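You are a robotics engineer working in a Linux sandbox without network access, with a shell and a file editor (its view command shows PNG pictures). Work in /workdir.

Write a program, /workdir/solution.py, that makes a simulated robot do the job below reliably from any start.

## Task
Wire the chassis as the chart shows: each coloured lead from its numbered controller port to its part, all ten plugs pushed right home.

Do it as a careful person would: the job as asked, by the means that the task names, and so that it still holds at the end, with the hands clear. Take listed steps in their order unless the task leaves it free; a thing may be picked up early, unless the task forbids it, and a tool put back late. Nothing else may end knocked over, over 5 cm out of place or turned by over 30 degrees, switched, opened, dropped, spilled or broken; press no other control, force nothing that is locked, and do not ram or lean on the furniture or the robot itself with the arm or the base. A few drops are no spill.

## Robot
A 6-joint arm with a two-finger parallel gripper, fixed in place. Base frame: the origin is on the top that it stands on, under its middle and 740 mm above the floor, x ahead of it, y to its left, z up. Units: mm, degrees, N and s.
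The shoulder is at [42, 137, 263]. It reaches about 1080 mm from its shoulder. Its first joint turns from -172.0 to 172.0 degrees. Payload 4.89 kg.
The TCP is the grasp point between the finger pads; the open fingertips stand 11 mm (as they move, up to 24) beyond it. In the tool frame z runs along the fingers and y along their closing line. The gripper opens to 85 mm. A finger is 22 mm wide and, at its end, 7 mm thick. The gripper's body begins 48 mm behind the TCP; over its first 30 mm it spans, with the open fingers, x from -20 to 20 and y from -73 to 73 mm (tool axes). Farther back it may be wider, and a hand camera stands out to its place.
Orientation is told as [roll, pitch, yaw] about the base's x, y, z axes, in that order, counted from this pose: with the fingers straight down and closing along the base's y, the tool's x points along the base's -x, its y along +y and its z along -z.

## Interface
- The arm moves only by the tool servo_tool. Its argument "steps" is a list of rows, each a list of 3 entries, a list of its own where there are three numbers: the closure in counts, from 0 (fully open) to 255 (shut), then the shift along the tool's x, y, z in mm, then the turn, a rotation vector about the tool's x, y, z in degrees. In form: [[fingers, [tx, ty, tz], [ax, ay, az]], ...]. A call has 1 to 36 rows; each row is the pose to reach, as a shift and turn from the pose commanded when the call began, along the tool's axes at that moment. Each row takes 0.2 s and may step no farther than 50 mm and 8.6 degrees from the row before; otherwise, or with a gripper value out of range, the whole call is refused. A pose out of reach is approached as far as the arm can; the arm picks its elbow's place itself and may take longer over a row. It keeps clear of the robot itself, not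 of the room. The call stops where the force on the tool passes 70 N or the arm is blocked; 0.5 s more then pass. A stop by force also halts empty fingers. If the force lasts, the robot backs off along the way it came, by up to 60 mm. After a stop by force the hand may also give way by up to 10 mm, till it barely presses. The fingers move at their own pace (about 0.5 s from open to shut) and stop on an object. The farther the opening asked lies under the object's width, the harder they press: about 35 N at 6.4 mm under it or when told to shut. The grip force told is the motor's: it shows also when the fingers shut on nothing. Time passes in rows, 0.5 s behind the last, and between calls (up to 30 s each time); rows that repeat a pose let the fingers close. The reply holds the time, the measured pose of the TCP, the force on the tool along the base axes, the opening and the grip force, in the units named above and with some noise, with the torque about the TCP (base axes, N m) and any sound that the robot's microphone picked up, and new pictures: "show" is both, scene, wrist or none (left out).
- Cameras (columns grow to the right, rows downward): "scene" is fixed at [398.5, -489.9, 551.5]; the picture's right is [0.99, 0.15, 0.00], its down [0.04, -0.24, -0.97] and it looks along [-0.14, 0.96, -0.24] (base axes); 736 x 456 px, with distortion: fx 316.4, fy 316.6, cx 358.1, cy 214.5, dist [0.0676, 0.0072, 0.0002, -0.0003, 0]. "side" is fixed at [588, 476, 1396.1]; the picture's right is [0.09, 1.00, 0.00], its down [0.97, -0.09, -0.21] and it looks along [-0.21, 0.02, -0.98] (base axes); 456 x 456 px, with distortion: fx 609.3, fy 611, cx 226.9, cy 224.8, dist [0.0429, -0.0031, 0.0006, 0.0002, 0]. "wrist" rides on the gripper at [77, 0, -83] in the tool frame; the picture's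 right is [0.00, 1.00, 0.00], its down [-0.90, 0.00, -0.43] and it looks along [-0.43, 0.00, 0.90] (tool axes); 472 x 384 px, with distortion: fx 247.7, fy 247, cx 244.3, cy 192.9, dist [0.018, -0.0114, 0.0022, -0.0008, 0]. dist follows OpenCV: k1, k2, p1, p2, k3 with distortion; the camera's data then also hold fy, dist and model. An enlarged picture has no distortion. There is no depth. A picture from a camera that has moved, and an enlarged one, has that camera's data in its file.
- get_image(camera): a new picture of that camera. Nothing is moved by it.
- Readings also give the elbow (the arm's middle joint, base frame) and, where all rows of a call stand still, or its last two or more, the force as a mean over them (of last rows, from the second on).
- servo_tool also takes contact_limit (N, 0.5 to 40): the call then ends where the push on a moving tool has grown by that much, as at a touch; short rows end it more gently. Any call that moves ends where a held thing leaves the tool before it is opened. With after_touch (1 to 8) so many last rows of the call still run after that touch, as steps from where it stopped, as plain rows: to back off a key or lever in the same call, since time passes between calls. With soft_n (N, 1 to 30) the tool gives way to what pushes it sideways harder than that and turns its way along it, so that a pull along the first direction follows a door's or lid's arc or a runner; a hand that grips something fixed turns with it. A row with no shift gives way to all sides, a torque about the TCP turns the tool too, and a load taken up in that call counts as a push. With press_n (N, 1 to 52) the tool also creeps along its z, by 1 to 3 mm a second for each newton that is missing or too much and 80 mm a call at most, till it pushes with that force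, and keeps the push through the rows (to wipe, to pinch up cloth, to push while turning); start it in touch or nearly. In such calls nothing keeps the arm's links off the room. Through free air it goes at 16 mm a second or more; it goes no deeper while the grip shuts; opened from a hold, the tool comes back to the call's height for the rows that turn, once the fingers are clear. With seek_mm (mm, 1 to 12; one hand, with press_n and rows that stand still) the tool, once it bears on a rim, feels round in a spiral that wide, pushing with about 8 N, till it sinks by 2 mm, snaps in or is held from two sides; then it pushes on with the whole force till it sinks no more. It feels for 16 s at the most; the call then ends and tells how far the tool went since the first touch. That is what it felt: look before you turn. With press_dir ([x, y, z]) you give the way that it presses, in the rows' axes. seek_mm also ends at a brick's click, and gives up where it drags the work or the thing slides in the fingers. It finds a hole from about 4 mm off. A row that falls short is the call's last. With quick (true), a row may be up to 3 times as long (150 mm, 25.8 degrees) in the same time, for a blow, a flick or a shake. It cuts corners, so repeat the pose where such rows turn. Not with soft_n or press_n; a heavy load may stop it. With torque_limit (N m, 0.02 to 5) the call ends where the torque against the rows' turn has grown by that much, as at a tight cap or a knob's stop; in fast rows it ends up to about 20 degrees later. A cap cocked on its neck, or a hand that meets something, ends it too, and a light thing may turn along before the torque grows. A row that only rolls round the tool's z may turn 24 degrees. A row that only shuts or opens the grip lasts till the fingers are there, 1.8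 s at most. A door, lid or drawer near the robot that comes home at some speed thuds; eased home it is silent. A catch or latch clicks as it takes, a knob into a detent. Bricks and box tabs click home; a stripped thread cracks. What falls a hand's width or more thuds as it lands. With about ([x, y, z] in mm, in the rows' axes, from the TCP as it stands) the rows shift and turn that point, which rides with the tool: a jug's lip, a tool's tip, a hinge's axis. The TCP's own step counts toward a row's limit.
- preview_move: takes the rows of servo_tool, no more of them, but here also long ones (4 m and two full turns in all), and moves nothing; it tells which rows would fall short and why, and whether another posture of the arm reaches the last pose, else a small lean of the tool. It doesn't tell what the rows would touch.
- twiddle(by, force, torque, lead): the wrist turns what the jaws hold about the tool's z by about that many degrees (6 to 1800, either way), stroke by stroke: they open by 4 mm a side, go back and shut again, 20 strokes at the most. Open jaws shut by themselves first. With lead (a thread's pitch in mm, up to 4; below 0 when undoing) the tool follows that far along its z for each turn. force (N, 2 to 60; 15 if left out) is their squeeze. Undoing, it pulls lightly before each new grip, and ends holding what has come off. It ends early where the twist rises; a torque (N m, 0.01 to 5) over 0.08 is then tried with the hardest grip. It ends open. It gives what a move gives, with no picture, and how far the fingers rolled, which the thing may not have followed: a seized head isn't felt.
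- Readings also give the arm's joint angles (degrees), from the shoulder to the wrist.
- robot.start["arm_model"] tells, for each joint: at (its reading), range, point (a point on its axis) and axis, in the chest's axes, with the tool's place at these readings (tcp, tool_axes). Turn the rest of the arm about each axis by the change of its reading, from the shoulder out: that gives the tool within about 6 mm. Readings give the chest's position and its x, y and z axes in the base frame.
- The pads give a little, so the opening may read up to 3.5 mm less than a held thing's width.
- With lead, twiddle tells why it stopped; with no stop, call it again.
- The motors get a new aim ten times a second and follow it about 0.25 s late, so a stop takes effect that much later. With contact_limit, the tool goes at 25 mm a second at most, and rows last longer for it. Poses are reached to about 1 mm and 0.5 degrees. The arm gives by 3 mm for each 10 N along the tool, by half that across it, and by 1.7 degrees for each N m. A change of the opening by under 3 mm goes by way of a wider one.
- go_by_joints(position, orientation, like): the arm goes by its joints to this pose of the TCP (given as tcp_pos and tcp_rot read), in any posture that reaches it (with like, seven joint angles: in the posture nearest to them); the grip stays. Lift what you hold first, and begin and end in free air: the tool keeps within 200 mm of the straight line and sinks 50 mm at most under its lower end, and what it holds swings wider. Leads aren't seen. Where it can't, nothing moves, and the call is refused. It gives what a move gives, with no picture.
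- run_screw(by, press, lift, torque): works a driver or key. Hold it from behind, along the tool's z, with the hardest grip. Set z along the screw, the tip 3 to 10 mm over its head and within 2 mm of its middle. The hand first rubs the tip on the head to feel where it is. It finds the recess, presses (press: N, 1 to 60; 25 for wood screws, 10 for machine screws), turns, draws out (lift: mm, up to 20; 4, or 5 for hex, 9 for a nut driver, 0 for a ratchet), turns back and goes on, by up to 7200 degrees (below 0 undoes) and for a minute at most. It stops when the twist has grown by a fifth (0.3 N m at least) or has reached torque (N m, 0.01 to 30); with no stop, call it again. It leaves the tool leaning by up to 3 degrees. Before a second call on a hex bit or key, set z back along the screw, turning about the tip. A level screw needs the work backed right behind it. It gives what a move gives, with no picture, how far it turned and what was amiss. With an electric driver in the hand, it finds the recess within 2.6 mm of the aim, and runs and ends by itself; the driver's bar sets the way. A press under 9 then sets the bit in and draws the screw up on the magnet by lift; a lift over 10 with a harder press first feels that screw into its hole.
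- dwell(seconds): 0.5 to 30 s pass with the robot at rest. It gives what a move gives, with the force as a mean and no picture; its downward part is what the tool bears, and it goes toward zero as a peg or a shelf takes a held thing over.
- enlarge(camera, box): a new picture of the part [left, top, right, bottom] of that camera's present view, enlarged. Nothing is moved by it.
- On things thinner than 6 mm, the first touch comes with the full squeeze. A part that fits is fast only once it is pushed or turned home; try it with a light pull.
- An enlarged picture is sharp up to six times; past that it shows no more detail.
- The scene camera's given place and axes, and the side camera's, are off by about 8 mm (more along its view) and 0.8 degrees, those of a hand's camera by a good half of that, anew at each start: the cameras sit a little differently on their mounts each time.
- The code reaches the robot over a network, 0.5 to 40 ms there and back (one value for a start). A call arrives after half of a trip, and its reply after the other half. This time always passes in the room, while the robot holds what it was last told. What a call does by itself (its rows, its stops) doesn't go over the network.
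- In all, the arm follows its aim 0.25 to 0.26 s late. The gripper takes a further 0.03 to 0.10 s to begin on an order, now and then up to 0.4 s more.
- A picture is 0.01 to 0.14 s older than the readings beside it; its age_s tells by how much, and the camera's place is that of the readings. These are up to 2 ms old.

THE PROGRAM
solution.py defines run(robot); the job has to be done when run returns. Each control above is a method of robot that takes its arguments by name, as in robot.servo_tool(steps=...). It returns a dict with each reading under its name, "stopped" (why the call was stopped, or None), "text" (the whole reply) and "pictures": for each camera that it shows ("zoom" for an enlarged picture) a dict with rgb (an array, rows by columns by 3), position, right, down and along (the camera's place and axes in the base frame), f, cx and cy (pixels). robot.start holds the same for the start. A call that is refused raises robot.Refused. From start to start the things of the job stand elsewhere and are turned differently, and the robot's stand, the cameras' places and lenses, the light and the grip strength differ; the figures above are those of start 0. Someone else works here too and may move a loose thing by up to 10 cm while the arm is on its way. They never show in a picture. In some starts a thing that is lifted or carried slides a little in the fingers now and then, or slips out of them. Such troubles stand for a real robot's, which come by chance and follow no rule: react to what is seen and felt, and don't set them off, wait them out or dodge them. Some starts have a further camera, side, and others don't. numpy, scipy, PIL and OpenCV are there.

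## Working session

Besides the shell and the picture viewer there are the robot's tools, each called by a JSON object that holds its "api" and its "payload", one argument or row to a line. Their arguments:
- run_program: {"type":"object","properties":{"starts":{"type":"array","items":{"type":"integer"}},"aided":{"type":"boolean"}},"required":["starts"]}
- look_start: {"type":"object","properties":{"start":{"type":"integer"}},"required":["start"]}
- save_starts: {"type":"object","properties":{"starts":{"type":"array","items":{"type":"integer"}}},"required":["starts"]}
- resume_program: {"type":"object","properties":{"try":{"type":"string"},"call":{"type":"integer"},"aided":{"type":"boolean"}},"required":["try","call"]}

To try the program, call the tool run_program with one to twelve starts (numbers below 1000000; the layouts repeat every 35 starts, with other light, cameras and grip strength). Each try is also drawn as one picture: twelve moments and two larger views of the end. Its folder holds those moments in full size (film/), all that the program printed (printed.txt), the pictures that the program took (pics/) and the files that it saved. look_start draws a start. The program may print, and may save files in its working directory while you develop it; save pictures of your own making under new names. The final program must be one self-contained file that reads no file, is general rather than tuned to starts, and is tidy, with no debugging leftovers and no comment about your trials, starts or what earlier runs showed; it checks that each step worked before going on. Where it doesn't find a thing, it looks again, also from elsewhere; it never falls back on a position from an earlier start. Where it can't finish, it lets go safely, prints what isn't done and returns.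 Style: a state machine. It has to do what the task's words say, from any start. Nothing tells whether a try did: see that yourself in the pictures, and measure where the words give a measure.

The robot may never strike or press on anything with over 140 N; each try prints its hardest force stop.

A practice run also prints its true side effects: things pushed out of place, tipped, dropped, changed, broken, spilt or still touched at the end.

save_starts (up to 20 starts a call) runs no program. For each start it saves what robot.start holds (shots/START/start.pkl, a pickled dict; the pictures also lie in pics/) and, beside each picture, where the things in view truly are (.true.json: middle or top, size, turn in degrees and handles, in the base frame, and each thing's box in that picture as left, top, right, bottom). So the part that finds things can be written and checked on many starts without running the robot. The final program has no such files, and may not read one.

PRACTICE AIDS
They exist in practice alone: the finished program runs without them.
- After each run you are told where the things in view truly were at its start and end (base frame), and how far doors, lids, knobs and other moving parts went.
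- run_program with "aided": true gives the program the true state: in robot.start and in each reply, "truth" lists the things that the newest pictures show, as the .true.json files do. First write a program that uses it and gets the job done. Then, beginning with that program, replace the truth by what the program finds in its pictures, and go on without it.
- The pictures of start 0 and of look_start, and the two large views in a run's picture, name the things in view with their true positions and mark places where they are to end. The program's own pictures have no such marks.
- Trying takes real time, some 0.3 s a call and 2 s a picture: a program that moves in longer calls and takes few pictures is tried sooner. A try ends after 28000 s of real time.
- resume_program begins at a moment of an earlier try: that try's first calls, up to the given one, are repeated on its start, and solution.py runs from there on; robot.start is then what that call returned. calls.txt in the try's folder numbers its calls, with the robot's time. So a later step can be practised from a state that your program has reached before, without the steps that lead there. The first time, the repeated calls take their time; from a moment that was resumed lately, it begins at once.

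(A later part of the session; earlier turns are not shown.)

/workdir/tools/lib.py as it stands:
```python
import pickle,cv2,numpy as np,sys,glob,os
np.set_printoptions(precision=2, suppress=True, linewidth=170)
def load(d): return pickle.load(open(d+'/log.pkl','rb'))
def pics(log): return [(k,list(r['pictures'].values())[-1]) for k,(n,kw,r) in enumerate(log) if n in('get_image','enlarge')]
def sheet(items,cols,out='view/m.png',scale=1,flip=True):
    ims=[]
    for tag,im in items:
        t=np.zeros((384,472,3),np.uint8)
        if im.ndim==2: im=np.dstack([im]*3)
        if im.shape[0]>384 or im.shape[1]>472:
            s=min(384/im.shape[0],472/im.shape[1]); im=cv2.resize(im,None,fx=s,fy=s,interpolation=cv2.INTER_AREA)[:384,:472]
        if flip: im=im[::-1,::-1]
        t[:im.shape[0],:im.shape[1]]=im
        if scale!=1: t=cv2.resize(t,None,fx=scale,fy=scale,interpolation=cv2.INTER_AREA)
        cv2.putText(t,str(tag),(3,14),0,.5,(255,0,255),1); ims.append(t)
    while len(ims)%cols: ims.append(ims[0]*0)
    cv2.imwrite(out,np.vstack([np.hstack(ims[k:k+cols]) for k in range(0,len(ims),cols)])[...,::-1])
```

{"api": "run_program", "payload": {
  "starts": [1,4,6,8,15,17,22,28],
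  "aided": true
}}

```text
start 1: the program ran to its end; ended at 40 s after 42 calls; force stops 0; side effects: none; picture: runs/009_start1/film.png
truly, at the start (base frame, mm): yellow lead middle [408.0, 715.0, 3.0]; yellow plug middle [338.0, 664.0, 7.0], turned 111.0 degrees; yellow plug middle [313.0, 730.0, 7.0], turned 111.0 degrees; black lead middle [457.0, 310.0, 5.0]; black plug middle [345.0, 300.0, 7.0], turned 65.0 degrees; black plug middle [384.0, 402.0, 7.0], turned 68.0 degrees; red lead middle [377.0, 483.0, 3.0]; red plug middle [241.0, 433.0, 7.0], turned 72.0 degrees; red plug middle [292.0, 585.0, 7.0], turned 72.0 degrees; white lead middle [434.0, 219.0, 4.0]; white plug middle [344.0, 183.0, 7.0], turned 90.0 degrees; white plug middle [350.0, 245.0, 8.0], turned 99.0 degrees; blue lead middle [476.0, 795.0, 3.0]; blue plug middle [382.0, 751.0, 7.0], turned 93.0 degrees; blue plug middle [379.0, 831.0, 7.0], turned 93.0 degrees
truly, at the end (base frame, mm): yellow lead middle [408.0, 715.0, 3.0]; yellow plug middle [338.0, 664.0, 7.0], turned 111.0 degrees; yellow plug middle [313.0, 730.0, 7.0], turned 111.0 degrees; black lead middle [457.0, 310.0, 5.0]; black plug middle [345.0, 300.0, 7.0], turned 65.0 degrees; black plug middle [384.0, 402.0, 7.0], turned 68.0 degrees; red lead middle [377.0, 483.0, 3.0]; red plug middle [241.0, 433.0, 7.0], turned 72.0 degrees; red plug middle [292.0, 585.0, 7.0], turned 72.0 degrees; white lead middle [434.0, 219.0, 4.0]; white plug middle [344.0, 183.0, 7.0], turned 90.0 degrees; white plug middle [350.0, 245.0, 8.0], turned 99.0 degrees; blue lead middle [476.0, 795.0, 3.0]; blue plug middle [382.0, 751.0, 7.0], turned 93.0 degrees; blue plug middle [379.0, 831.0, 7.0], turned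 93.0 degrees
[9, 9, 6, 5, 8, 9] [214.06 497.99  47.98] 0.02 0.07 [ 1.99  0.04  2.98 -0.54  0.13  0.09]
63

start 4: the program ran to its end; ended at 38 s after 40 calls; force stops 0; side effects: none; picture: runs/009_start4/film.png
truly, at the start (base frame, mm): yellow lead middle [405.0, 688.0, 3.0]; yellow plug middle [318.0, 657.0, 7.0], turned 88.0 degrees; yellow plug middle [321.0, 727.0, 7.0], turned 88.0 degrees; black lead middle [406.0, 285.0, 4.0]; black plug middle [292.0, 267.0, 7.0], turned 70.0 degrees; black plug middle [328.0, 371.0, 7.0], turned 71.0 degrees; red lead middle [381.0, 404.0, 3.0]; red plug middle [253.0, 350.0, 7.0], turned 78.0 degrees; red plug middle [286.0, 506.0, 7.0], turned 78.0 degrees; white lead middle [361.0, 165.0, 3.0]; white plug middle [283.0, 112.0, 7.0], turned 103.0 degrees; white plug middle [267.0, 180.0, 7.0], turned 103.0 degrees; blue lead middle [350.0, 754.0, 8.0]; blue plug middle [251.0, 726.0, 7.0], turned 84.0 degrees; blue plug middle [260.0, 806.0, 7.0], turned 84.0 degrees
truly, at the end (base frame, mm): yellow lead middle [405.0, 688.0, 3.0]; yellow plug middle [318.0, 657.0, 7.0], turned 88.0 degrees; yellow plug middle [321.0, 727.0, 7.0], turned 88.0 degrees; black lead middle [406.0, 285.0, 4.0]; black plug middle [292.0, 267.0, 7.0], turned 70.0 degrees; black plug middle [328.0, 371.0, 7.0], turned 71.0 degrees; red lead middle [381.0, 404.0, 3.0]; red plug middle [253.0, 350.0, 7.0], turned 78.0 degrees; red plug middle [286.0, 506.0, 7.0], turned 78.0 degrees; white lead middle [361.0, 165.0, 3.0]; white plug middle [283.0, 112.0, 7.0], turned 103.0 degrees; white plug middle [267.0, 180.0, 7.0], turned 103.0 degrees; blue lead middle [350.0, 754.0, 8.0]; blue plug middle [251.0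, 726.0, 7.0], turned 84.0 degrees; blue plug middle [260.0, 806.0, 7.0], turned 84.0 degrees; wiring chart middle [-41.0, 487.0, 133.0], turned 92.0 degrees
[9, 7, 8, 5, 8, 6] [214.35 498.2   47.68] -0.02 0.1 [-0.28  3.82 -4.09  0.09  0.02  0.27]
unreachable [283. 112.   7.]
60

start 6: the program ran to its end; ended at 40 s after 42 calls; force stops 0; side effects: none; picture: runs/009_start6/film.png
truly, at the start (base frame, mm): yellow lead middle [360.0, 699.0, 3.0]; yellow plug middle [275.0, 663.0, 7.0], turned 90.0 degrees; yellow plug middle [275.0, 733.0, 7.0], turned 90.0 degrees; black lead middle [370.0, 282.0, 3.0]; black plug middle [253.0, 251.0, 7.0], turned 72.0 degrees; black plug middle [288.0, 355.0, 7.0], turned 72.0 degrees; red lead middle [381.0, 485.0, 3.0]; red plug middle [259.0, 418.0, 7.0], turned 84.0 degrees; red plug middle [277.0, 577.0, 7.0], turned 84.0 degrees; white lead middle [453.0, 208.0, 3.0]; white plug middle [376.0, 152.0, 7.0], turned 104.0 degrees; white plug middle [359.0, 220.0, 7.0], turned 104.0 degrees; blue lead middle [445.0, 817.0, 3.0]; blue plug middle [358.0, 759.0, 7.0], turned 101.0 degrees; blue plug middle [343.0, 838.0, 7.0], turned 101.0 degrees
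truly, at the end (base frame, mm): yellow lead middle [360.0, 699.0, 3.0]; yellow plug middle [275.0, 663.0, 7.0], turned 90.0 degrees; yellow plug middle [275.0, 733.0, 7.0], turned 90.0 degrees; black lead middle [370.0, 282.0, 3.0]; black plug middle [253.0, 251.0, 7.0], turned 72.0 degrees; black plug middle [288.0, 355.0, 7.0], turned 72.0 degrees; red lead middle [381.0, 485.0, 3.0]; red plug middle [259.0, 418.0, 7.0], turned 84.0 degrees; red plug middle [277.0, 577.0, 7.0], turned 84.0 degrees; white lead middle [453.0, 208.0, 3.0]; white plug middle [376.0, 152.0, 7.0], turned 104.0 degrees; white plug middle [359.0, 220.0, 7.0], turned 104.0 degrees; blue lead middle [445.0, 817.0, 3.0]; blue plug middle [358.0, 759.0, 7.0], turned 101.0 degrees; blue plug middle [343.0, 838.0, 7.0], turned 101.0 degrees
[8, 8, 6, 4, 8, 8] [213.93 498.16  48.2 ] 0.14 0.09 [-0.07  3.08  9.67 -0.01  0.14  0.26]
60

start 8: the program ran to its end; ended at 39 s after 42 calls; force stops 0; side effects: none; picture: runs/009_start8/film.png
truly, at the start (base frame, mm): yellow lead middle [380.0, 709.0, 3.0]; yellow plug middle [302.0, 661.0, 7.0], turned 100.0 degrees; yellow plug middle [290.0, 730.0, 7.0], turned 100.0 degrees; black lead middle [365.0, 342.0, 3.0]; black plug middle [268.0, 278.0, 7.0], turned 95.0 degrees; black plug middle [258.0, 387.0, 7.0], turned 95.0 degrees; red lead middle [402.0, 577.0, 3.0]; red plug middle [328.0, 460.0, 7.0], turned 113.0 degrees; red plug middle [266.0, 607.0, 7.0], turned 113.0 degrees; white lead middle [475.0, 204.0, 3.0]; white plug middle [387.0, 169.0, 7.0], turned 90.0 degrees; white plug middle [387.0, 239.0, 7.0], turned 90.0 degrees; blue lead middle [423.0, 850.0, 3.0]; blue plug middle [346.0, 779.0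, 7.0], turned 110.0 degrees; blue plug middle [319.0, 855.0, 7.0], turned 110.0 degrees; wiring chart middle [-56.0, 448.0, 133.0], turned 94.0 degrees
truly, at the end (base frame, mm): yellow lead middle [380.0, 709.0, 3.0]; yellow plug middle [302.0, 661.0, 7.0], turned 100.0 degrees; yellow plug middle [290.0, 730.0, 7.0], turned 100.0 degrees; black lead middle [365.0, 342.0, 3.0]; black plug middle [268.0, 278.0, 7.0], turned 95.0 degrees; black plug middle [258.0, 387.0, 7.0], turned 95.0 degrees; red lead middle [402.0, 577.0, 3.0]; red plug middle [328.0, 460.0, 7.0], turned 113.0 degrees; red plug middle [266.0, 607.0, 7.0], turned 113.0 degrees; white lead middle [475.0, 204.0, 3.0]; white plug middle [387.0, 169.0, 7.0], turned 90.0 degrees; white plug middle [387.0, 239.0, 7.0], turned 90.0 degrees; blue lead middle [423.0, 850.0, 3.0]; blue plug middle [346.0, 779.0, 7.0], turned 110.0 degrees; blue plug middle [319.0, 855.0, 7.0], turned 110.0 degrees
[9, 8, 7, 5, 8, 8] [215.33 497.67  48.19] 0.01 0.05 [ 7.74 -1.12 -3.82 -0.05 -0.85 -0.1 ]
60

start 15: the program ran to its end; ended at 41 s after 42 calls; force stops 0; side effects: none; picture: runs/009_start15/film.png
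truly, at the start (base frame, mm): yellow lead middle [363.0, 633.0, 6.0]; yellow plug middle [274.0, 651.0, 7.0], turned 56.0 degrees; yellow plug middle [311.0, 710.0, 7.0], turned 57.0 degrees; black lead middle [424.0, 414.0, 3.0]; black plug middle [312.0, 386.0, 7.0], turned 76.0 degrees; black plug middle [339.0, 493.0, 7.0], turned 76.0 degrees; red lead middle [399.0, 513.0, 5.0]; red plug middle [290.0, 426.0, 7.0], turned 93.0 degrees; red plug middle [282.0, 581.0, 8.0], turned 98.0 degrees; white lead middle [349.0, 280.0, 3.0]; white plug middle [261.0, 246.0, 7.0], turned 89.0 degrees; white plug middle [262.0, 316.0, 7.0], turned 90.0 degrees; blue lead middle [382.0, 859.0, 3.0]; blue plug middle [301.0, 793.0, 7.0], turned 107.0 degrees; blue plug middle [278.0, 870.0, 7.0], turned 107.0 degrees; wiring chart middle [-35.0, 555.0, 133.0], turned 84.0 degrees
truly, at the end (base frame, mm): yellow lead middle [363.0, 633.0, 6.0]; yellow plug middle [274.0, 651.0, 7.0], turned 56.0 degrees; yellow plug middle [311.0, 710.0, 7.0], turned 57.0 degrees; black lead middle [424.0, 414.0, 3.0]; black plug middle [312.0, 386.0, 7.0], turned 76.0 degrees; black plug middle [339.0, 493.0, 7.0], turned 76.0 degrees; red lead middle [399.0, 513.0, 5.0]; red plug middle [290.0, 426.0, 7.0], turned 93.0 degrees; red plug middle [282.0, 581.0, 8.0], turned 98.0 degrees; white lead middle [349.0, 280.0, 3.0]; white plug middle [261.0, 246.0, 7.0], turned 89.0 degrees; white plug middle [262.0, 316.0, 7.0], turned 90.0 degrees; blue lead middle [382.0, 859.0, 3.0]; blue plug middle [301.0, 793.0, 7.0], turned 107.0 degrees; blue plug middle [278.0, 870.0, 7.0], turned 107.0 degrees; wiring chart middle [-35.0, 555.0, 133.0], turned 84.0 degrees
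[9, 9, 8, 5, 8, 7] [214.93 497.96  48.07] -0.1 0.06 [ 4.26 -0.74 -7.89  0.19 -0.35 -0.03]
57

start 17: the program ran to its end; ended at 41 s after 42 calls; force stops 0; side effects: none; picture: runs/009_start17/film.png
truly, at the start (base frame, mm): yellow lead middle [345.0, 730.0, 3.0]; yellow plug middle [290.0, 657.0, 7.0], turned 121.0 degrees; yellow plug middle [254.0, 716.0, 7.0], turned 121.0 degrees; black lead middle [350.0, 347.0, 4.0]; black plug middle [256.0, 283.0, 7.0], turned 97.0 degrees; black plug middle [243.0, 392.0, 7.0], turned 97.0 degrees; red lead middle [388.0, 540.0, 3.0]; red plug middle [301.0, 431.0, 7.0], turned 106.0 degrees; red plug middle [256.0, 585.0, 7.0], turned 106.0 degrees; white lead middle [435.0, 287.0, 3.0]; white plug middle [359.0, 230.0, 7.0], turned 105.0 degrees; white plug middle [341.0, 298.0, 7.0], turned 105.0 degrees; blue lead middle [381.0, 823.0, 3.0]; blue plug middle [283.0, 787.0, 7.0], turned 88.0 degrees; blue plug middle [286.0, 867.0, 7.0], turned 88.0 degrees; wiring chart middle [-33.0, 529.0, 133.0], turned 93.0 degrees
truly, at the end (base frame, mm): yellow lead middle [345.0, 730.0, 3.0]; yellow plug middle [290.0, 657.0, 7.0], turned 121.0 degrees; yellow plug middle [254.0, 716.0, 7.0], turned 121.0 degrees; black lead middle [350.0, 347.0, 4.0]; black plug middle [256.0, 283.0, 7.0], turned 97.0 degrees; black plug middle [243.0, 392.0, 7.0], turned 97.0 degrees; red lead middle [388.0, 540.0, 3.0]; red plug middle [301.0, 431.0, 7.0], turned 106.0 degrees; red plug middle [256.0, 585.0, 7.0], turned 106.0 degrees; white lead middle [435.0, 287.0, 3.0]; white plug middle [359.0, 230.0, 7.0], turned 105.0 degrees; white plug middle [341.0, 298.0, 7.0], turned 105.0 degrees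; blue lead middle [381.0, 823.0, 3.0]; blue plug middle [283.0, 787.0, 7.0], turned 88.0 degrees; blue plug middle [286.0, 867.0, 7.0], turned 88.0 degrees
[9, 8, 7, 5, 8, 8] [214.94 497.86  48.23] 0.07 0.11 [-2.27 -5.21 -3.52  0.06 -0.32 -0.5 ]
56

start 22: the program crashed; ended at 2 s after 2 calls; force stops 0; side effects: none; picture: runs/009_start22/film.png
truly, at the start (base frame, mm): yellow lead middle [417.0, 670.0, 3.0]; yellow plug middle [326.0, 659.0, 7.0], turned 75.0 degrees; yellow plug middle [344.0, 726.0, 7.0], turned 75.0 degrees; black lead middle [374.0, 441.0, 3.0]; black plug middle [270.0, 389.0, 7.0], turned 88.0 degrees; black plug middle [274.0, 499.0, 7.0], turned 88.0 degrees; red lead middle [403.0, 508.0, 4.0]; red plug middle [293.0, 423.0, 7.0], turned 92.0 degrees; red plug middle [286.0, 583.0, 7.0], turned 93.0 degrees; white lead middle [451.0, 189.0, 3.0]; white plug middle [359.0, 167.0, 7.0], turned 82.0 degrees; white plug middle [369.0, 236.0, 7.0], turned 82.0 degrees; blue lead middle [395.0, 805.0, 3.0]; blue plug middle [291.0, 814.0, 7.0], turned 62.0 degrees; blue plug middle [328.0, 885.0, 7.0], turned 63.0 degrees; wiring chart middle [-72.0, 531.0, 133.0], turned 89.0 degrees
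truly, at the end (base frame, mm): yellow lead middle [417.0, 670.0, 3.0]; yellow plug middle [326.0, 659.0, 7.0], turned 75.0 degrees; yellow plug middle [344.0, 726.0, 7.0], turned 75.0 degrees; black lead middle [374.0, 441.0, 3.0]; black plug middle [270.0, 389.0, 7.0], turned 88.0 degrees; black plug middle [274.0, 499.0, 7.0], turned 88.0 degrees; red lead middle [403.0, 508.0, 4.0]; red plug middle [293.0, 423.0, 7.0], turned 92.0 degrees; red plug middle [286.0, 583.0, 7.0], turned 93.0 degrees; white lead middle [451.0, 189.0, 3.0]; white plug middle [359.0, 167.0, 7.0], turned 82.0 degrees; white plug middle [369.0, 236.0, 7.0], turned 82.0 degrees; blue lead middle [395.0, 805.0, 3.0]; blue plug middle [291.0, 814.0, 7.0], turned 62.0 degrees; blue plug middle [328.0, 885.0, 7.0], turned 63.0 degrees; wiring chart middle [-72.0, 531.0, 133.0], turned 89.0 degrees
Traceback (most recent call last):
  File "solution.py", line 378, in run
    arm.move(Pose(ch.point(75,al,z),ch.yaw+yaw,tilt,roll),rest=1)
                  ^^^^^^^^
AttributeError: 'NoneType' object has no attribute 'point'

start 28: the program ran to its end; ended at 39 s after 42 calls; force stops 0; side effects: none; picture: runs/009_start28/film.png
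truly, at the start (base frame, mm): yellow lead middle [417.0, 626.0, 3.0]; yellow plug middle [328.0, 648.0, 7.0], turned 54.0 degrees; yellow plug middle [369.0, 705.0, 7.0], turned 54.0 degrees; black lead middle [359.0, 280.0, 4.0]; black plug middle [257.0, 223.0, 7.0], turned 92.0 degrees; black plug middle [258.0, 329.0, 8.0], turned 95.0 degrees; red lead middle [392.0, 410.0, 5.0]; red plug middle [261.0, 376.0, 7.0], turned 70.0 degrees; red plug middle [312.0, 524.0, 7.0], turned 70.0 degrees; white lead middle [409.0, 185.0, 4.0]; white plug middle [316.0, 169.0, 7.0], turned 78.0 degrees; white plug middle [331.0, 237.0, 7.0], turned 77.0 degrees; blue lead middle [369.0, 759.0, 3.0]; blue plug middle [260.0, 742.0, 7.0], turned 68.0 degrees; blue plug middle [290.0, 816.0, 7.0], turned 68.0 degrees; wiring chart middle [-43.0, 581.0, 133.0], turned 86.0 degrees
truly, at the end (base frame, mm): yellow lead middle [417.0, 626.0, 3.0]; yellow plug middle [328.0, 648.0, 7.0], turned 54.0 degrees; yellow plug middle [369.0, 705.0, 7.0], turned 54.0 degrees; black lead middle [359.0, 280.0, 4.0]; black plug middle [257.0, 223.0, 7.0], turned 92.0 degrees; black plug middle [258.0, 329.0, 8.0], turned 95.0 degrees; red lead middle [392.0, 410.0, 5.0]; red plug middle [261.0, 376.0, 7.0], turned 70.0 degrees; red plug middle [312.0, 524.0, 7.0], turned 70.0 degrees; white lead middle [409.0, 185.0, 4.0]; white plug middle [316.0, 169.0, 7.0], turned 78.0 degrees; white plug middle [331.0, 237.0, 7.0], turned 77.0 degrees; blue lead middle [369.0, 759.0, 3.0]; blue plug middle [260.0, 742.0, 7.0], turned 68.0 degrees; blue plug middle [290.0, 816.0, 7.0], turned 68.0 degrees
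[8, 8, 6, 4, 8, 7] [215.08 498.09  48.36] 0.09 0.08 [ 0.85  1.07 10.86 -0.04  0.29  0.34]
58
```

```bash
cd /workdir; python3 - <<'E'
import sys; sys.path.insert(0,'tools')
from lib import *
it=[]
for s in (1,4,6,8,15,17,22,28):
    P=pics(load(f'runs/009_start{s}')); it+=[(f'{s}:{k}',p['rgb']) for k,p in [P[10]]+P[11::2]]
sheet(it,6,scale=.62)
E
```

```text
Traceback (most recent call last):
  File "<stdin>", line 5, in <module>
IndexError: list index out of range
```

View /workdir/view/m.png

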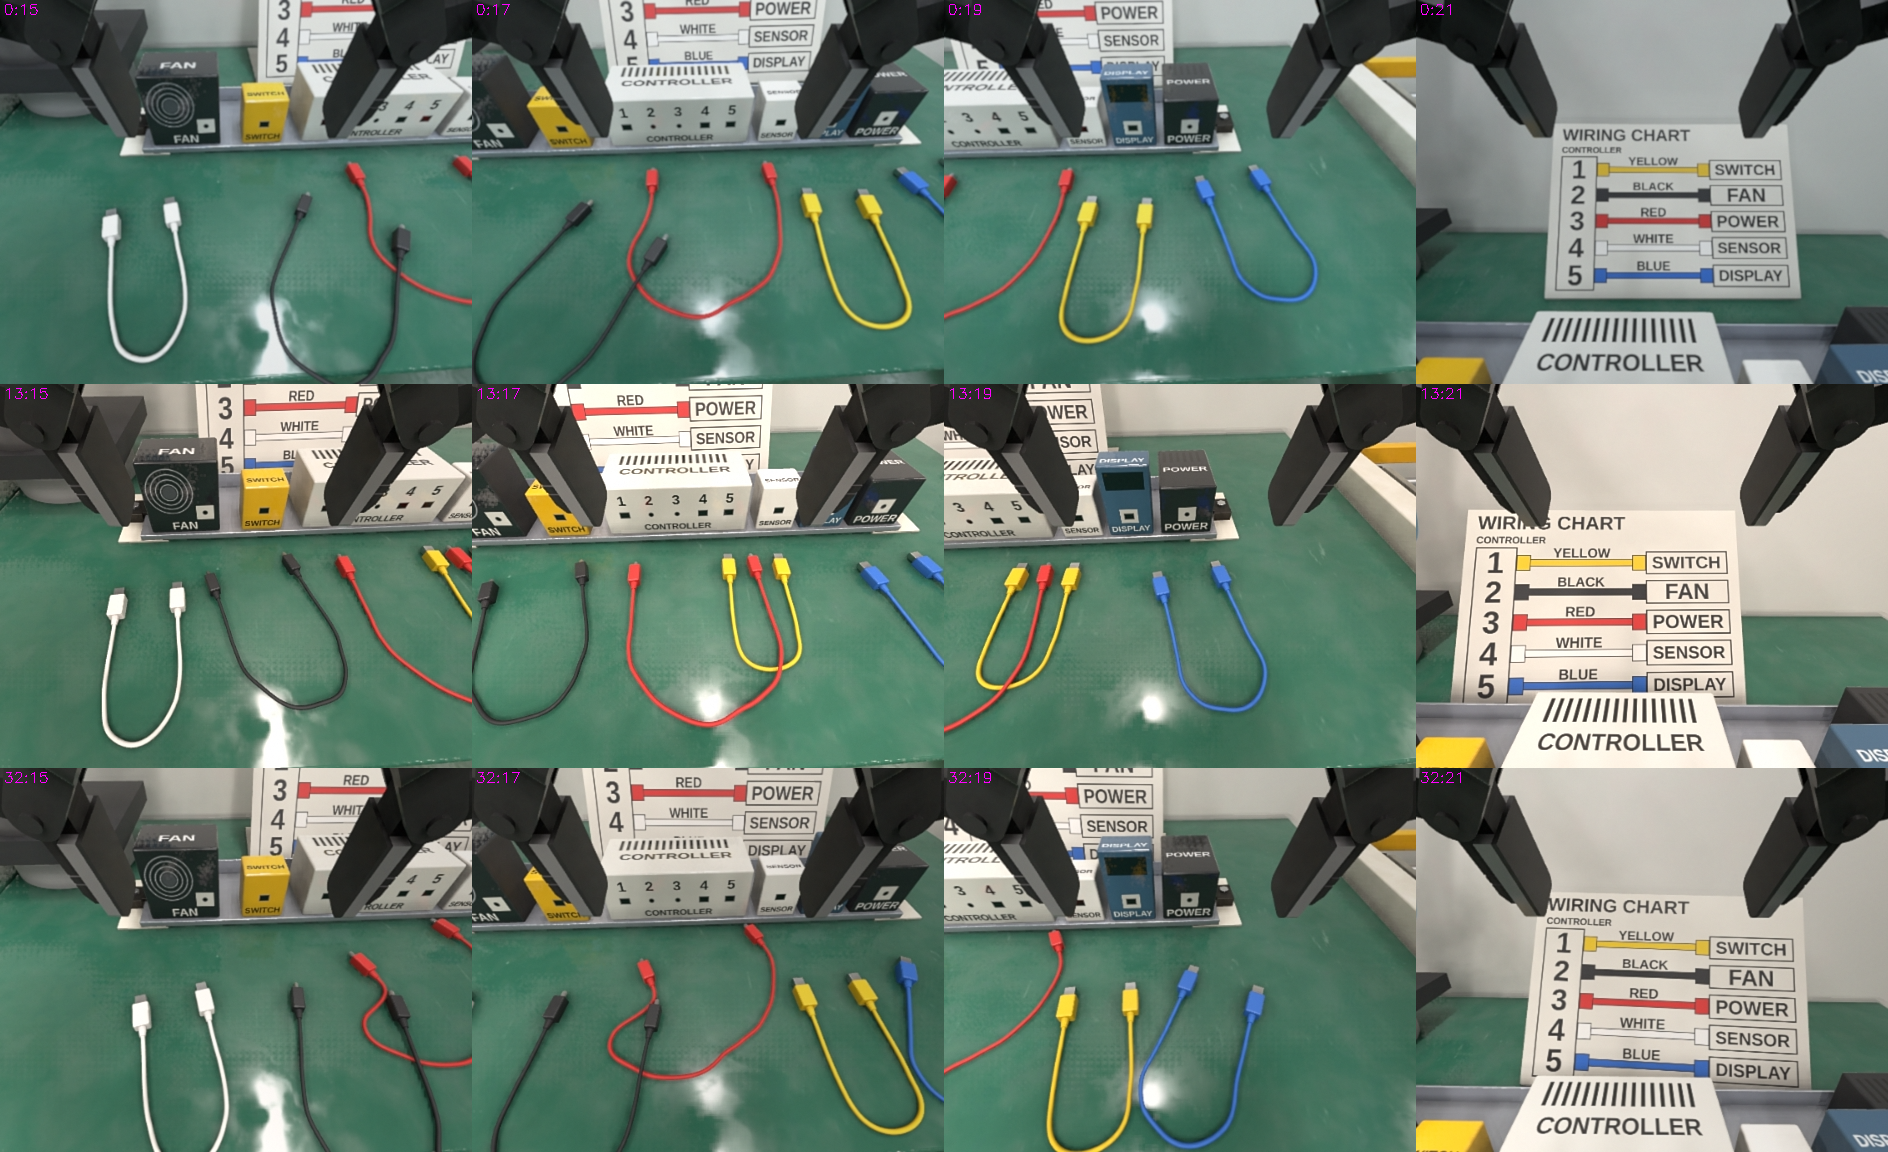

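```bash
cd /workdir; ls; ls runs; cat src/a_head.py src/b_arm.py
```

```text
pics
runs
shots
solution.py
src
start0
tools
view
002_start1
004_start0
005_start0
006_start0
007_start0
008_start0
008_start13
008_start32
009_start1
009_start15
009_start17
009_start22
009_start28
009_start4
009_start6
009_start8
"""Wire the chassis as its chart shows.

All seeing is done with the wrist camera, which is first calibrated on the row of sockets.
The job is a state machine (class Job); each state checks its own result and names the next.
Units: mm, degrees, N.
"""
import itertools
from dataclasses import dataclass, replace

import cv2
import numpy as np
from scipy import ndimage
from scipy.optimize import least_squares
from scipy.spatial.transform import Rotation

# ------------------------------------------------------------------ the parts

# Each socket's place along the chassis' front, counted from port 3, and its kind.
SOCKETS = {
    "FAN": (-242.0, "round"), "SWITCH": (-160.0, "flat"),
    1: (-72.0, "flat"), 2: (-36.0, "round"), 3: (0.0, "round"), 4: (36.0, "flat"), 5: (72.0, "flat"),
    "SENSOR": (143.0, "flat"), "DISPLAY": (213.0, "flat"), "POWER": (293.0, "round"),
}
SOCKET_HEIGHT = 48.0
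HOLE_AREA = {"round": 33.0, "flat": 117.0}

UP = np.array([0.0, 0.0, 1.0])


def heading(angle):
    """The level unit vector at this angle from the base's x."""
    return np.array([np.cos(np.radians(angle)), np.sin(np.radians(angle)), 0.0])


def wrap(angle):
    return (angle + 180.0) % 360.0 - 180.0


def turn(yaw, roll, pitch):
    return Rotation.from_euler("ZXY", [yaw, roll, pitch], degrees=True).as_matrix()


def angles_of(matrix):
    """Yaw, roll and pitch as `turn` takes them."""
    return Rotation.from_matrix(matrix).as_euler("ZXY", degrees=True)


# ------------------------------------------------------------------ the arm

FINGERS_DOWN = np.diag([1.0, -1.0, -1.0])
WRIST_BACK, WRIST_SIDE, WRIST_LINK = 242.0, 126.0, 100.0
SHOULDER_OUT, SHOULDER_HEIGHT, ARM_SPAN = 60.0, 263.0, 800.0
ROLL_JOINT_LIMIT = 172.0
OPEN, SHUT = 85.0, 0.0


@dataclass(frozen=True)
class Pose:
    """A pose of the TCP. The camera stands out toward `yaw`, which counts on through whole turns;
    `tilt` leans the hand toward the camera's side and `roll` across that."""
    pos: np.ndarray
    yaw: float
    tilt: float = 0.0
    roll: float = 0.0

    @property
    def axes(self):
        return turn(self.yaw, self.roll, self.tilt) @ FINGERS_DOWN

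    def shifted(self, by):
        return replace(self, pos=self.pos + by)

    def at_height(self, z):
        return replace(self, pos=np.array([self.pos[0], self.pos[1], z]))

    def toward(self, other, share):
        return Pose(self.pos + share * (other.pos - self.pos), self.yaw + share * (other.yaw - self.yaw),
                    self.tilt + share * (other.tilt - self.tilt), self.roll + share * (other.roll - self.roll))

    def reachable(self):
        """Whether the arm is long enough for this pose and its last joint can turn so far."""
        x, _, z = self.axes.T
        wrist = self.pos - WRIST_BACK * z
        radius = np.hypot(wrist[0], wrist[1])
        if radius < 2 * WRIST_SIDE:
            return False
        base = np.degrees(np.arctan2(wrist[1], wrist[0]) - np.arcsin(WRIST_SIDE / radius))
        across = heading(base + 90)
        link = np.cross(across, z)
        link /= np.linalg.norm(link)
        shoulder = SHOULDER_OUT * heading(base) + WRIST_SIDE * across + SHOULDER_HEIGHT * UP
        upright = base - 180 - self.yaw
        joint = upright + wrap(np.degrees(np.arctan2(np.cross(link, x) @ z, link @ x)) - upright)
        return abs(joint) < ROLL_JOINT_LIMIT and np.linalg.norm(wrist + WRIST_LINK * link - shoulder) < ARM_SPAN


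class Arm:
    """Moves through poses given in the base frame, and keeps the last readings."""

    def __init__(self, robot):
        self.robot = robot
        self.opening = OPEN
        self.read(robot.start)

    def read(self, reply):
        self.reply = reply
        rot = Rotation.from_euler("xyz", reply["tcp_rot"], degrees=True).as_matrix()
        yaw, roll, tilt = angles_of(rot @ np.diag([-1.0, 1.0, -1.0]) @ FINGERS_DOWN)
        joints = reply["joint angles"]
        upright = joints[0] - 180 - joints[-1]
        self.pose = Pose(np.array(reply["tcp_pos"], float), upright + wrap(yaw - upright), tilt, roll)
        return reply

    @property
    def width(self):
        return self.reply["grip_width"]

    @property
    def force(self):
        return np.array(self.reply.get("mean force", self.reply["force"]), float)

    def send(self, poses, **options):
        """One call through these poses. Returns why it stopped early, or None."""
        start, axes = self.pose.pos, self.pose.axes
        closure = int(round(np.clip(255 * (1 - self.opening / OPEN), 0, 255)))
        rows = [[closure, (axes.T @ (p.pos - start)).tolist(),
                 Rotation.from_matrix(axes.T @ p.axes).as_rotvec(degrees=True).tolist()] for p in poses]
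        return self.read(self.robot.servo_tool(steps=rows, show="none", **options))["stopped"]

    def move(self, *way, step=45.0, swing=8.0, rest=0, **options):
        """Go through the poses of `way` in rows of at most `step` mm and `swing` degrees, then
        stand for `rest` rows. Returns why it stopped early, or None."""
        poses = []
        for a, b in zip((self.pose,) + way, way):
            angle = np.linalg.norm([b.yaw - a.yaw, b.tilt - a.tilt, b.roll - a.roll])
            if abs(a.roll) > 3 or abs(b.roll) > 3:
                angle *= 1.3
            count = max(1, int(np.ceil(max(np.linalg.norm(b.pos - a.pos) / step, angle / swing))))
            poses += [a.toward(b, k / count) for k in range(1, count + 1)]
        poses += poses[-1:] * rest
        while poses:
            count = 1
            while count < min(36, len(poses)) and abs(poses[count].yaw - self.pose.yaw) < 160:
                count += 1
            stopped = self.send(poses[:count], **options)
            poses = poses[count:]
            if stopped:
                return stopped
            if poses and np.linalg.norm(poses[0].pos - self.pose.pos) > 49:
                return self.move(*poses, step=49.0, swing=8.5, **options)
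        return None

    def settle(self, pose, within=0.5, tries=3):
        """Correct what is left of a move, till the TCP is this near the pose."""
        for _ in range(tries):
            if np.linalg.norm(pose.pos - self.pose.pos) <= within or self.move(pose, step=10.0):
                break

    def grip(self, opening):
        self.opening = opening
        self.send([self.pose])
```

```bash
cd /workdir; cat src/c_cam.py src/d_chassis.py src/dev_log.py src/exp1.py; cat tools/lib.py
```

```text
# ------------------------------------------------------------------ the camera

class Camera:
    """The wrist camera. `error` is how it sits off its given mount: a shift and a turn."""

    def __init__(self, robot, arm):
        self.robot, self.arm = robot, arm
        picture = robot.start["pictures"]["wrist"]
        given = Rotation.from_matrix(np.array([picture["right"], picture["down"], picture["along"]]).T)
        self.given_axes = arm.pose.axes.T @ given.as_matrix()
        self.given_place = arm.pose.axes.T @ (picture["position"] - arm.pose.pos)
        self.lens = {key: value for key, value in picture.items() if key != "rgb"}
        self.height, self.width = picture["rgb"].shape[:2]
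        self.set_error(np.zeros(6))

    def set_error(self, error):
        self.error = error
        self.place = self.given_place + self.given_axes @ error[:3]
        self.axes = self.given_axes @ Rotation.from_rotvec(error[3:], degrees=True).as_matrix()

    def look(self):
        return View(self, self.arm.pose, self.robot.get_image(camera="wrist")["pictures"]["wrist"])

    def look_at(self, point, zoom):
        """An enlarged picture round a point."""
        size = np.array([self.width, self.height])
        half = size / zoom / 2
        middle = np.clip(View(self, self.arm.pose, self.lens).project(point), half, size - half)
        box = [int(round(side)) for side in (*(middle - half), *(middle + half))]
        return View(self, self.arm.pose, self.robot.enlarge(camera="wrist", box=box)["pictures"]["zoom"])

    def pose_to_see(self, point, distance, yaw, slope):
        """The pose that aims the camera at a point, looking down by `slope` degrees."""
        sight = self.axes[:, 2]
        pose = Pose(np.zeros(3), yaw, 90 - slope - np.degrees(np.arctan2(-sight[0], sight[2])))
        return pose.shifted(point - pose.axes @ (self.place + distance * sight))


class View:
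    """A picture and the pose of the hand that it was taken from."""

    def __init__(self, camera, pose, picture):
        self.camera, self.pose, self.tool = camera, pose, pose.axes
        self.rgb = picture.get("rgb")
        self.focal = np.array([picture["f"], picture.get("fy", picture["f"])])
        self.middle = np.array([picture["cx"], picture["cy"]]) - 0.5
        self.dist = np.array(picture.get("dist", np.zeros(5)), float)

    @property
    def place(self):
        return self.pose.pos + self.tool @ self.camera.place

    @property
    def axes(self):
        return self.tool @ self.camera.axes

    def depth(self, points):
        return (points - self.place) @ self.axes[:, 2]

    def project(self, points):
        local = (points - self.place) @ self.axes
        flat = np.clip(local[..., :2] / np.maximum(local[..., 2:], 1.0), -1.6, 1.6)
        x, y = flat[..., 0], flat[..., 1]
        k1, k2, p1, p2, k3 = self.dist
        r2 = x * x + y * y
        gain = 1 + r2 * (k1 + r2 * (k2 + r2 * k3))
        bent = np.stack([x * gain + 2 * p1 * x * y + p2 * (r2 + 2 * x * x),
                         y * gain + 2 * p2 * x * y + p1 * (r2 + 2 * y * y)], axis=-1)
        return bent * self.focal + self.middle

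    def rays(self, pixels):
        flat = (np.asarray(pixels, float).reshape(-1, 1, 2) - self.middle) / self.focal
        flat = cv2.undistortPoints(flat, np.eye(3), self.dist).reshape(-1, 2)
        return np.c_[flat, np.ones(len(flat))] @ self.axes.T

    def on_plane(self, pixels, point, normal=UP):
        rays = self.rays(pixels)
        return self.place + rays * ((point - self.place) @ normal / (rays @ normal))[:, None]


# ------------------------------------------------------------------ the chassis

@dataclass(frozen=True)
class Chassis:
    """`origin` is the mouth of port 3; the sockets face toward `yaw`."""
    origin: np.ndarray
    yaw: float

    @property
    def out(self):
        return heading(self.yaw)

    @property
    def along(self):
        return heading(self.yaw + 90)

    @property
    def bench(self):
        return self.origin[2] - SOCKET_HEIGHT

    def point(self, out, along, up):
        return self.origin + out * self.out + along * self.along + (up - SOCKET_HEIGHT) * UP

    def local(self, points):
        """How far the points lie before the front, along it, and above the bench."""
        return (points - self.origin) @ np.array([self.out, self.along, UP]).T + SOCKET_HEIGHT * UP

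    def socket(self, name):
        return self.origin + SOCKETS[name][0] * self.along


def find_holes(view):
    """Solid dark spots on a light ground, as (pixel, area in pixels)."""
    light = view.rgb.max(axis=2).astype(np.float32)
    size = 2 * int(view.focal[0] / 20) + 1
    ground = cv2.GaussianBlur(cv2.morphologyEx(light, cv2.MORPH_CLOSE, np.ones((size, size))), (0, 0), 1.0)
    shade = light / np.maximum(ground, 1.0)
    count, labels, boxes, _ = cv2.connectedComponentsWithStats(((shade < 0.6) & (ground > 70)).astype(np.uint8))
    holes = []
    for label in range(1, count):
        left, top, wide, high, area = boxes[label]
        inside = min(left, top) > 2 and left + wide < light.shape[1] - 2 and top + high < light.shape[0] - 2
        if not inside or area < 10 or max(wide, high) > 3 * min(wide, high):
            continue
        window = np.s_[top - 2:top + high + 2, left - 2:left + wide + 2]
        spot = (labels[window] == label).astype(np.uint8)
        hull = cv2.fillConvexPoly(spot.copy(), cv2.convexHull(cv2.findNonZero(spot)), 1)
        if area < 0.88 * hull.sum():
            continue
        weight = np.clip((0.8 - shade[window]) / 0.35, 0, 1) * cv2.dilate(hull, np.ones((3, 3)))
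        row, column = ndimage.center_of_mass(weight)
        holes.append((np.array([left - 2 + column, top - 2 + row]), float(weight.sum())))
    return holes


def match_holes(view, holes, chassis, within):
    """The holes that have the place and the size of a socket of this chassis, as {socket: pixel}."""
    if not holes:
        return {}
    pixels = np.array([pixel for pixel, _ in holes])
    points = view.on_plane(pixels, chassis.origin, chassis.out)
    slant = np.abs(view.rays(pixels) @ chassis.out)
    areas = np.array([area for _, area in holes]) * (view.depth(points) / view.focal[0]) ** 2 / slant
    found = {}
    for name, (_, kind) in SOCKETS.items():
        off = np.linalg.norm(points - chassis.socket(name), axis=1)
        off[np.abs(np.log(areas / HOLE_AREA[kind])) > 0.5] = np.inf
        if off.min() < within:
            found[name] = pixels[off.argmin()]
    return found


def guess_chassis(view):
    """The chassis whose row of sockets best explains the holes in this view, or None."""
    holes = [hole for hole in find_holes(view) if view.rays(hole[0])[0, 2] < -0.15]
    if len(holes) < 5:
        return None
    points = view.on_plane([pixel for pixel, _ in holes], SOCKET_HEIGHT * UP)
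    best, most = None, 4
        span = np.linalg.norm(b - a)
        yaw = wrap(np.degrees(np.arctan2(b[1] - a[1], b[0] - a[0])) - 90)
        if span < 100 or (view.place - a) @ heading(yaw) < 50:
            continue
        for (first, _), (second, _) in itertools.combinations(SOCKETS.values(), 2):
            if abs(span / (second - first) - 1) < 0.07:
                chassis = Chassis((a + b) / 2 - (first + second) / 2 * heading(yaw + 90), yaw)
                found = match_holes(view, holes, chassis, 7.0)
                if len(found) > most and {2, 3} <= set(found):
                    best, most = chassis, len(found)
    return best


def fit_chassis(camera, chassis, sightings):
    """Fit the chassis and the camera's mount to [(view, {socket: pixel})].
    Returns the chassis and the usual misfit in pixels."""
    def misfit(values):
        camera.set_error(values[4:].copy())
        trial = Chassis(values[:3], values[3])
        errors = [view.project(np.array([trial.socket(name) for name in found])) - np.array(list(found.values()))
                  for view, found in sightings if found]
        doubt = np.r_[(values[2] - SOCKET_HEIGHT) / 1.5, values[4:7] / [3.0, 3.0, 7.0], values[7:] / 0.5]
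        return np.r_[0.2 * doubt, np.concatenate(errors).ravel()]

    start = np.r_[chassis.origin, chassis.yaw, camera.error]
    values = least_squares(misfit, start, loss="soft_l1", f_scale=0.4).x
    return Chassis(values[:3], values[3]), float(np.median(np.abs(misfit(values)[7:])))




# ---- development only: record every call
import pickle as _pickle, time as _time, zlib as _zlib
np.set_printoptions(precision=2, suppress=True, linewidth=170)
class _Recorder:
    def __init__(self, robot):
        self._r = robot; self.start = robot.start; self.Refused = robot.Refused; self.log = [('start', {}, robot.start)]
        self.t0 = _time.time()
    def __getattr__(self, name):
        def call(**kw):
            r = getattr(self._r, name)(**kw)
            self.log.append((name, kw, r)); return r
        return call
    def save(self):
        _pickle.dump(self.log, open('log.pkl', 'wb'))
def run(robot):
    robot=_Recorder(robot)
    try:
        arm=Arm(robot); cam=Camera(robot,arm)
        p=Pose(np.array([340.,500,170]),0,35)
        arm.move(arm.pose.at_height(max(arm.pose.pos[2],340)),replace(p.at_height(330),yaw=-90,tilt=0),p,rest=1)
        v=cam.look(); ch=guess_chassis(v)
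        H=[(v,find_holes(v))]
        for al,z,yaw,tilt,roll in [(200,100,25,42,0),(40,105,0,35,-25),(0,80,0,22,0),(-40,105,0,35,25),(-170,100,-28,42,0)]:
            arm.move(Pose(ch.point(75,al,z),ch.yaw+yaw,tilt,roll),rest=1)
            v=cam.look(); H.append((v,find_holes(v)))
            for w in (14,4):
                S=[(v,match_holes(v,h,ch,w)) for v,h in H]; ch,e=fit_chassis(cam,ch,S)
        print([len(s[1]) for s in S],ch.origin,round(ch.yaw,2),round(e,2),cam.error)
        T={}
        for al in (-220,20,260):
            q=Pose(ch.point(200,al,200),ch.yaw-3,15); arm.move(q,rest=1); cam.look()
            for t in robot.log[-1][2]['truth']:
                if 'plug' in t['name']: T[tuple(t['centre'])]=t
        q=cam.pose_to_see(ch.point(-260,20,160),400,ch.yaw,33); arm.move(q,rest=1); cam.look(); cam.look_at(ch.point(-240,20,130),1.3)
        for c in sorted(T,key=lambda c:-c[1])[1::2]:
            c=np.array(c)
            for dy in (45,-45):
                for yaw in (0,-15,-30,-45):
                    q=Pose(np.zeros(3),yaw); q=q.shifted(c+heading(yaw)*25+heading(yaw+90)*dy+[0,0,220]-q.axes@cam.place)
                    if q.reachable(): break
                else: print('unreachable',c); continue
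                arm.move(q,rest=1); cam.look_at(c,2.5)
        print(round(_time.time()-robot.t0))
    finally: robot.save()
import pickle,cv2,numpy as np,sys,glob,os
np.set_printoptions(precision=2, suppress=True, linewidth=170)
def load(d): return pickle.load(open(d+'/log.pkl','rb'))
def pics(log): return [(k,list(r['pictures'].values())[-1]) for k,(n,kw,r) in enumerate(log) if n in('get_image','enlarge')]
def sheet(items,cols,out='view/m.png',scale=1,flip=True):
    ims=[]
    for tag,im in items:
        t=np.zeros((384,472,3),np.uint8)
        if im.ndim==2: im=np.dstack([im]*3)
        if im.shape[0]>384 or im.shape[1]>472:
            s=min(384/im.shape[0],472/im.shape[1]); im=cv2.resize(im,None,fx=s,fy=s,interpolation=cv2.INTER_AREA)[:384,:472]
        if flip: im=im[::-1,::-1]
        t[:im.shape[0],:im.shape[1]]=im
        if scale!=1: t=cv2.resize(t,None,fx=scale,fy=scale,interpolation=cv2.INTER_AREA)
        cv2.putText(t,str(tag),(3,14),0,.5,(255,0,255),1); ims.append(t)
    while len(ims)%cols: ims.append(ims[0]*0)
    cv2.imwrite(out,np.vstack([np.hstack(ims[k:k+cols]) for k in range(0,len(ims),cols)])[...,::-1])
```

```bash
cd /workdir; cat > /tmp/a.py <<'E'
import sys; sys.path.insert(0,'tools')
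from lib import *
log=load('runs/009_start22')
for n,kw,r in log:
    print(n, r.get('stopped'), r.get('text','')[:700])
    if 'steps' in kw: print(len(kw['steps']))
items=[]
for s in (1,4):
    log=load(f'runs/009_start{s}')
    P=pics(log)
    items+=[(f'{s}:{k}',p['rgb']) for k,p in P[6:]][:15]
sheet(items[:15],5,scale=0.8)
E
python /tmp/a.py
```

```text
start None time: 0.0
tcp_pos: [-77.7, 379.7, 383.2]
tcp_rot: [0.0, 0.0, 0.0]
force: [-0.1, -0.5, 0.4]
torque: [0.01, 0.0, 0.0]
grip_width: 85.2
grasp_force: 0.0
joint angles: [90.5, -14.7, 0.0, 111.8, 97.1, 90.0, 90.5]
elbow: [53.1, -109.8, 673.4]
chest position: [0.1, 0.0, 263.0]
chest axes: [[1.0, 0.0004, 0.0], [-0.0004, 1.0, 0.0], [0.0, 0.0, 1.0]]
servo_tool stopped in row 5: the arm was blocked; the commanded pose is now the measured one time: 1.5
tcp_pos: [-3.1, 400.5, 372.7]
tcp_rot: [0.1, 0.7, 16.3]
force: [-0.6, 0.0, -0.8]
torque: [0.01, 0.02, 0.01]
grip_width: 85.2
grasp_force: 0.1
joint angles: [79.4, -14.3, 0.0, 113.0, 98.5, 89.4, 63.1]
elbow: [32.0, -102.2, 675.9]
joints allow a turn about the tool's z of: [110.0, -230.0]
the upper arm leant on something, up to 55 N
chest position: [0.4, 0.0, 263.0]
chest axes: [[1.0, 0.0, -0.0009], [0.0, 1.0, 0.0], [0.0009, 0.0, 1.0]]
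hardest press of base, trunk or arm so far: 54 N
stops so far: 1
stopped in row 5: the arm was blocked; the commanded pose is now the measured one
23
get_image None taken
```

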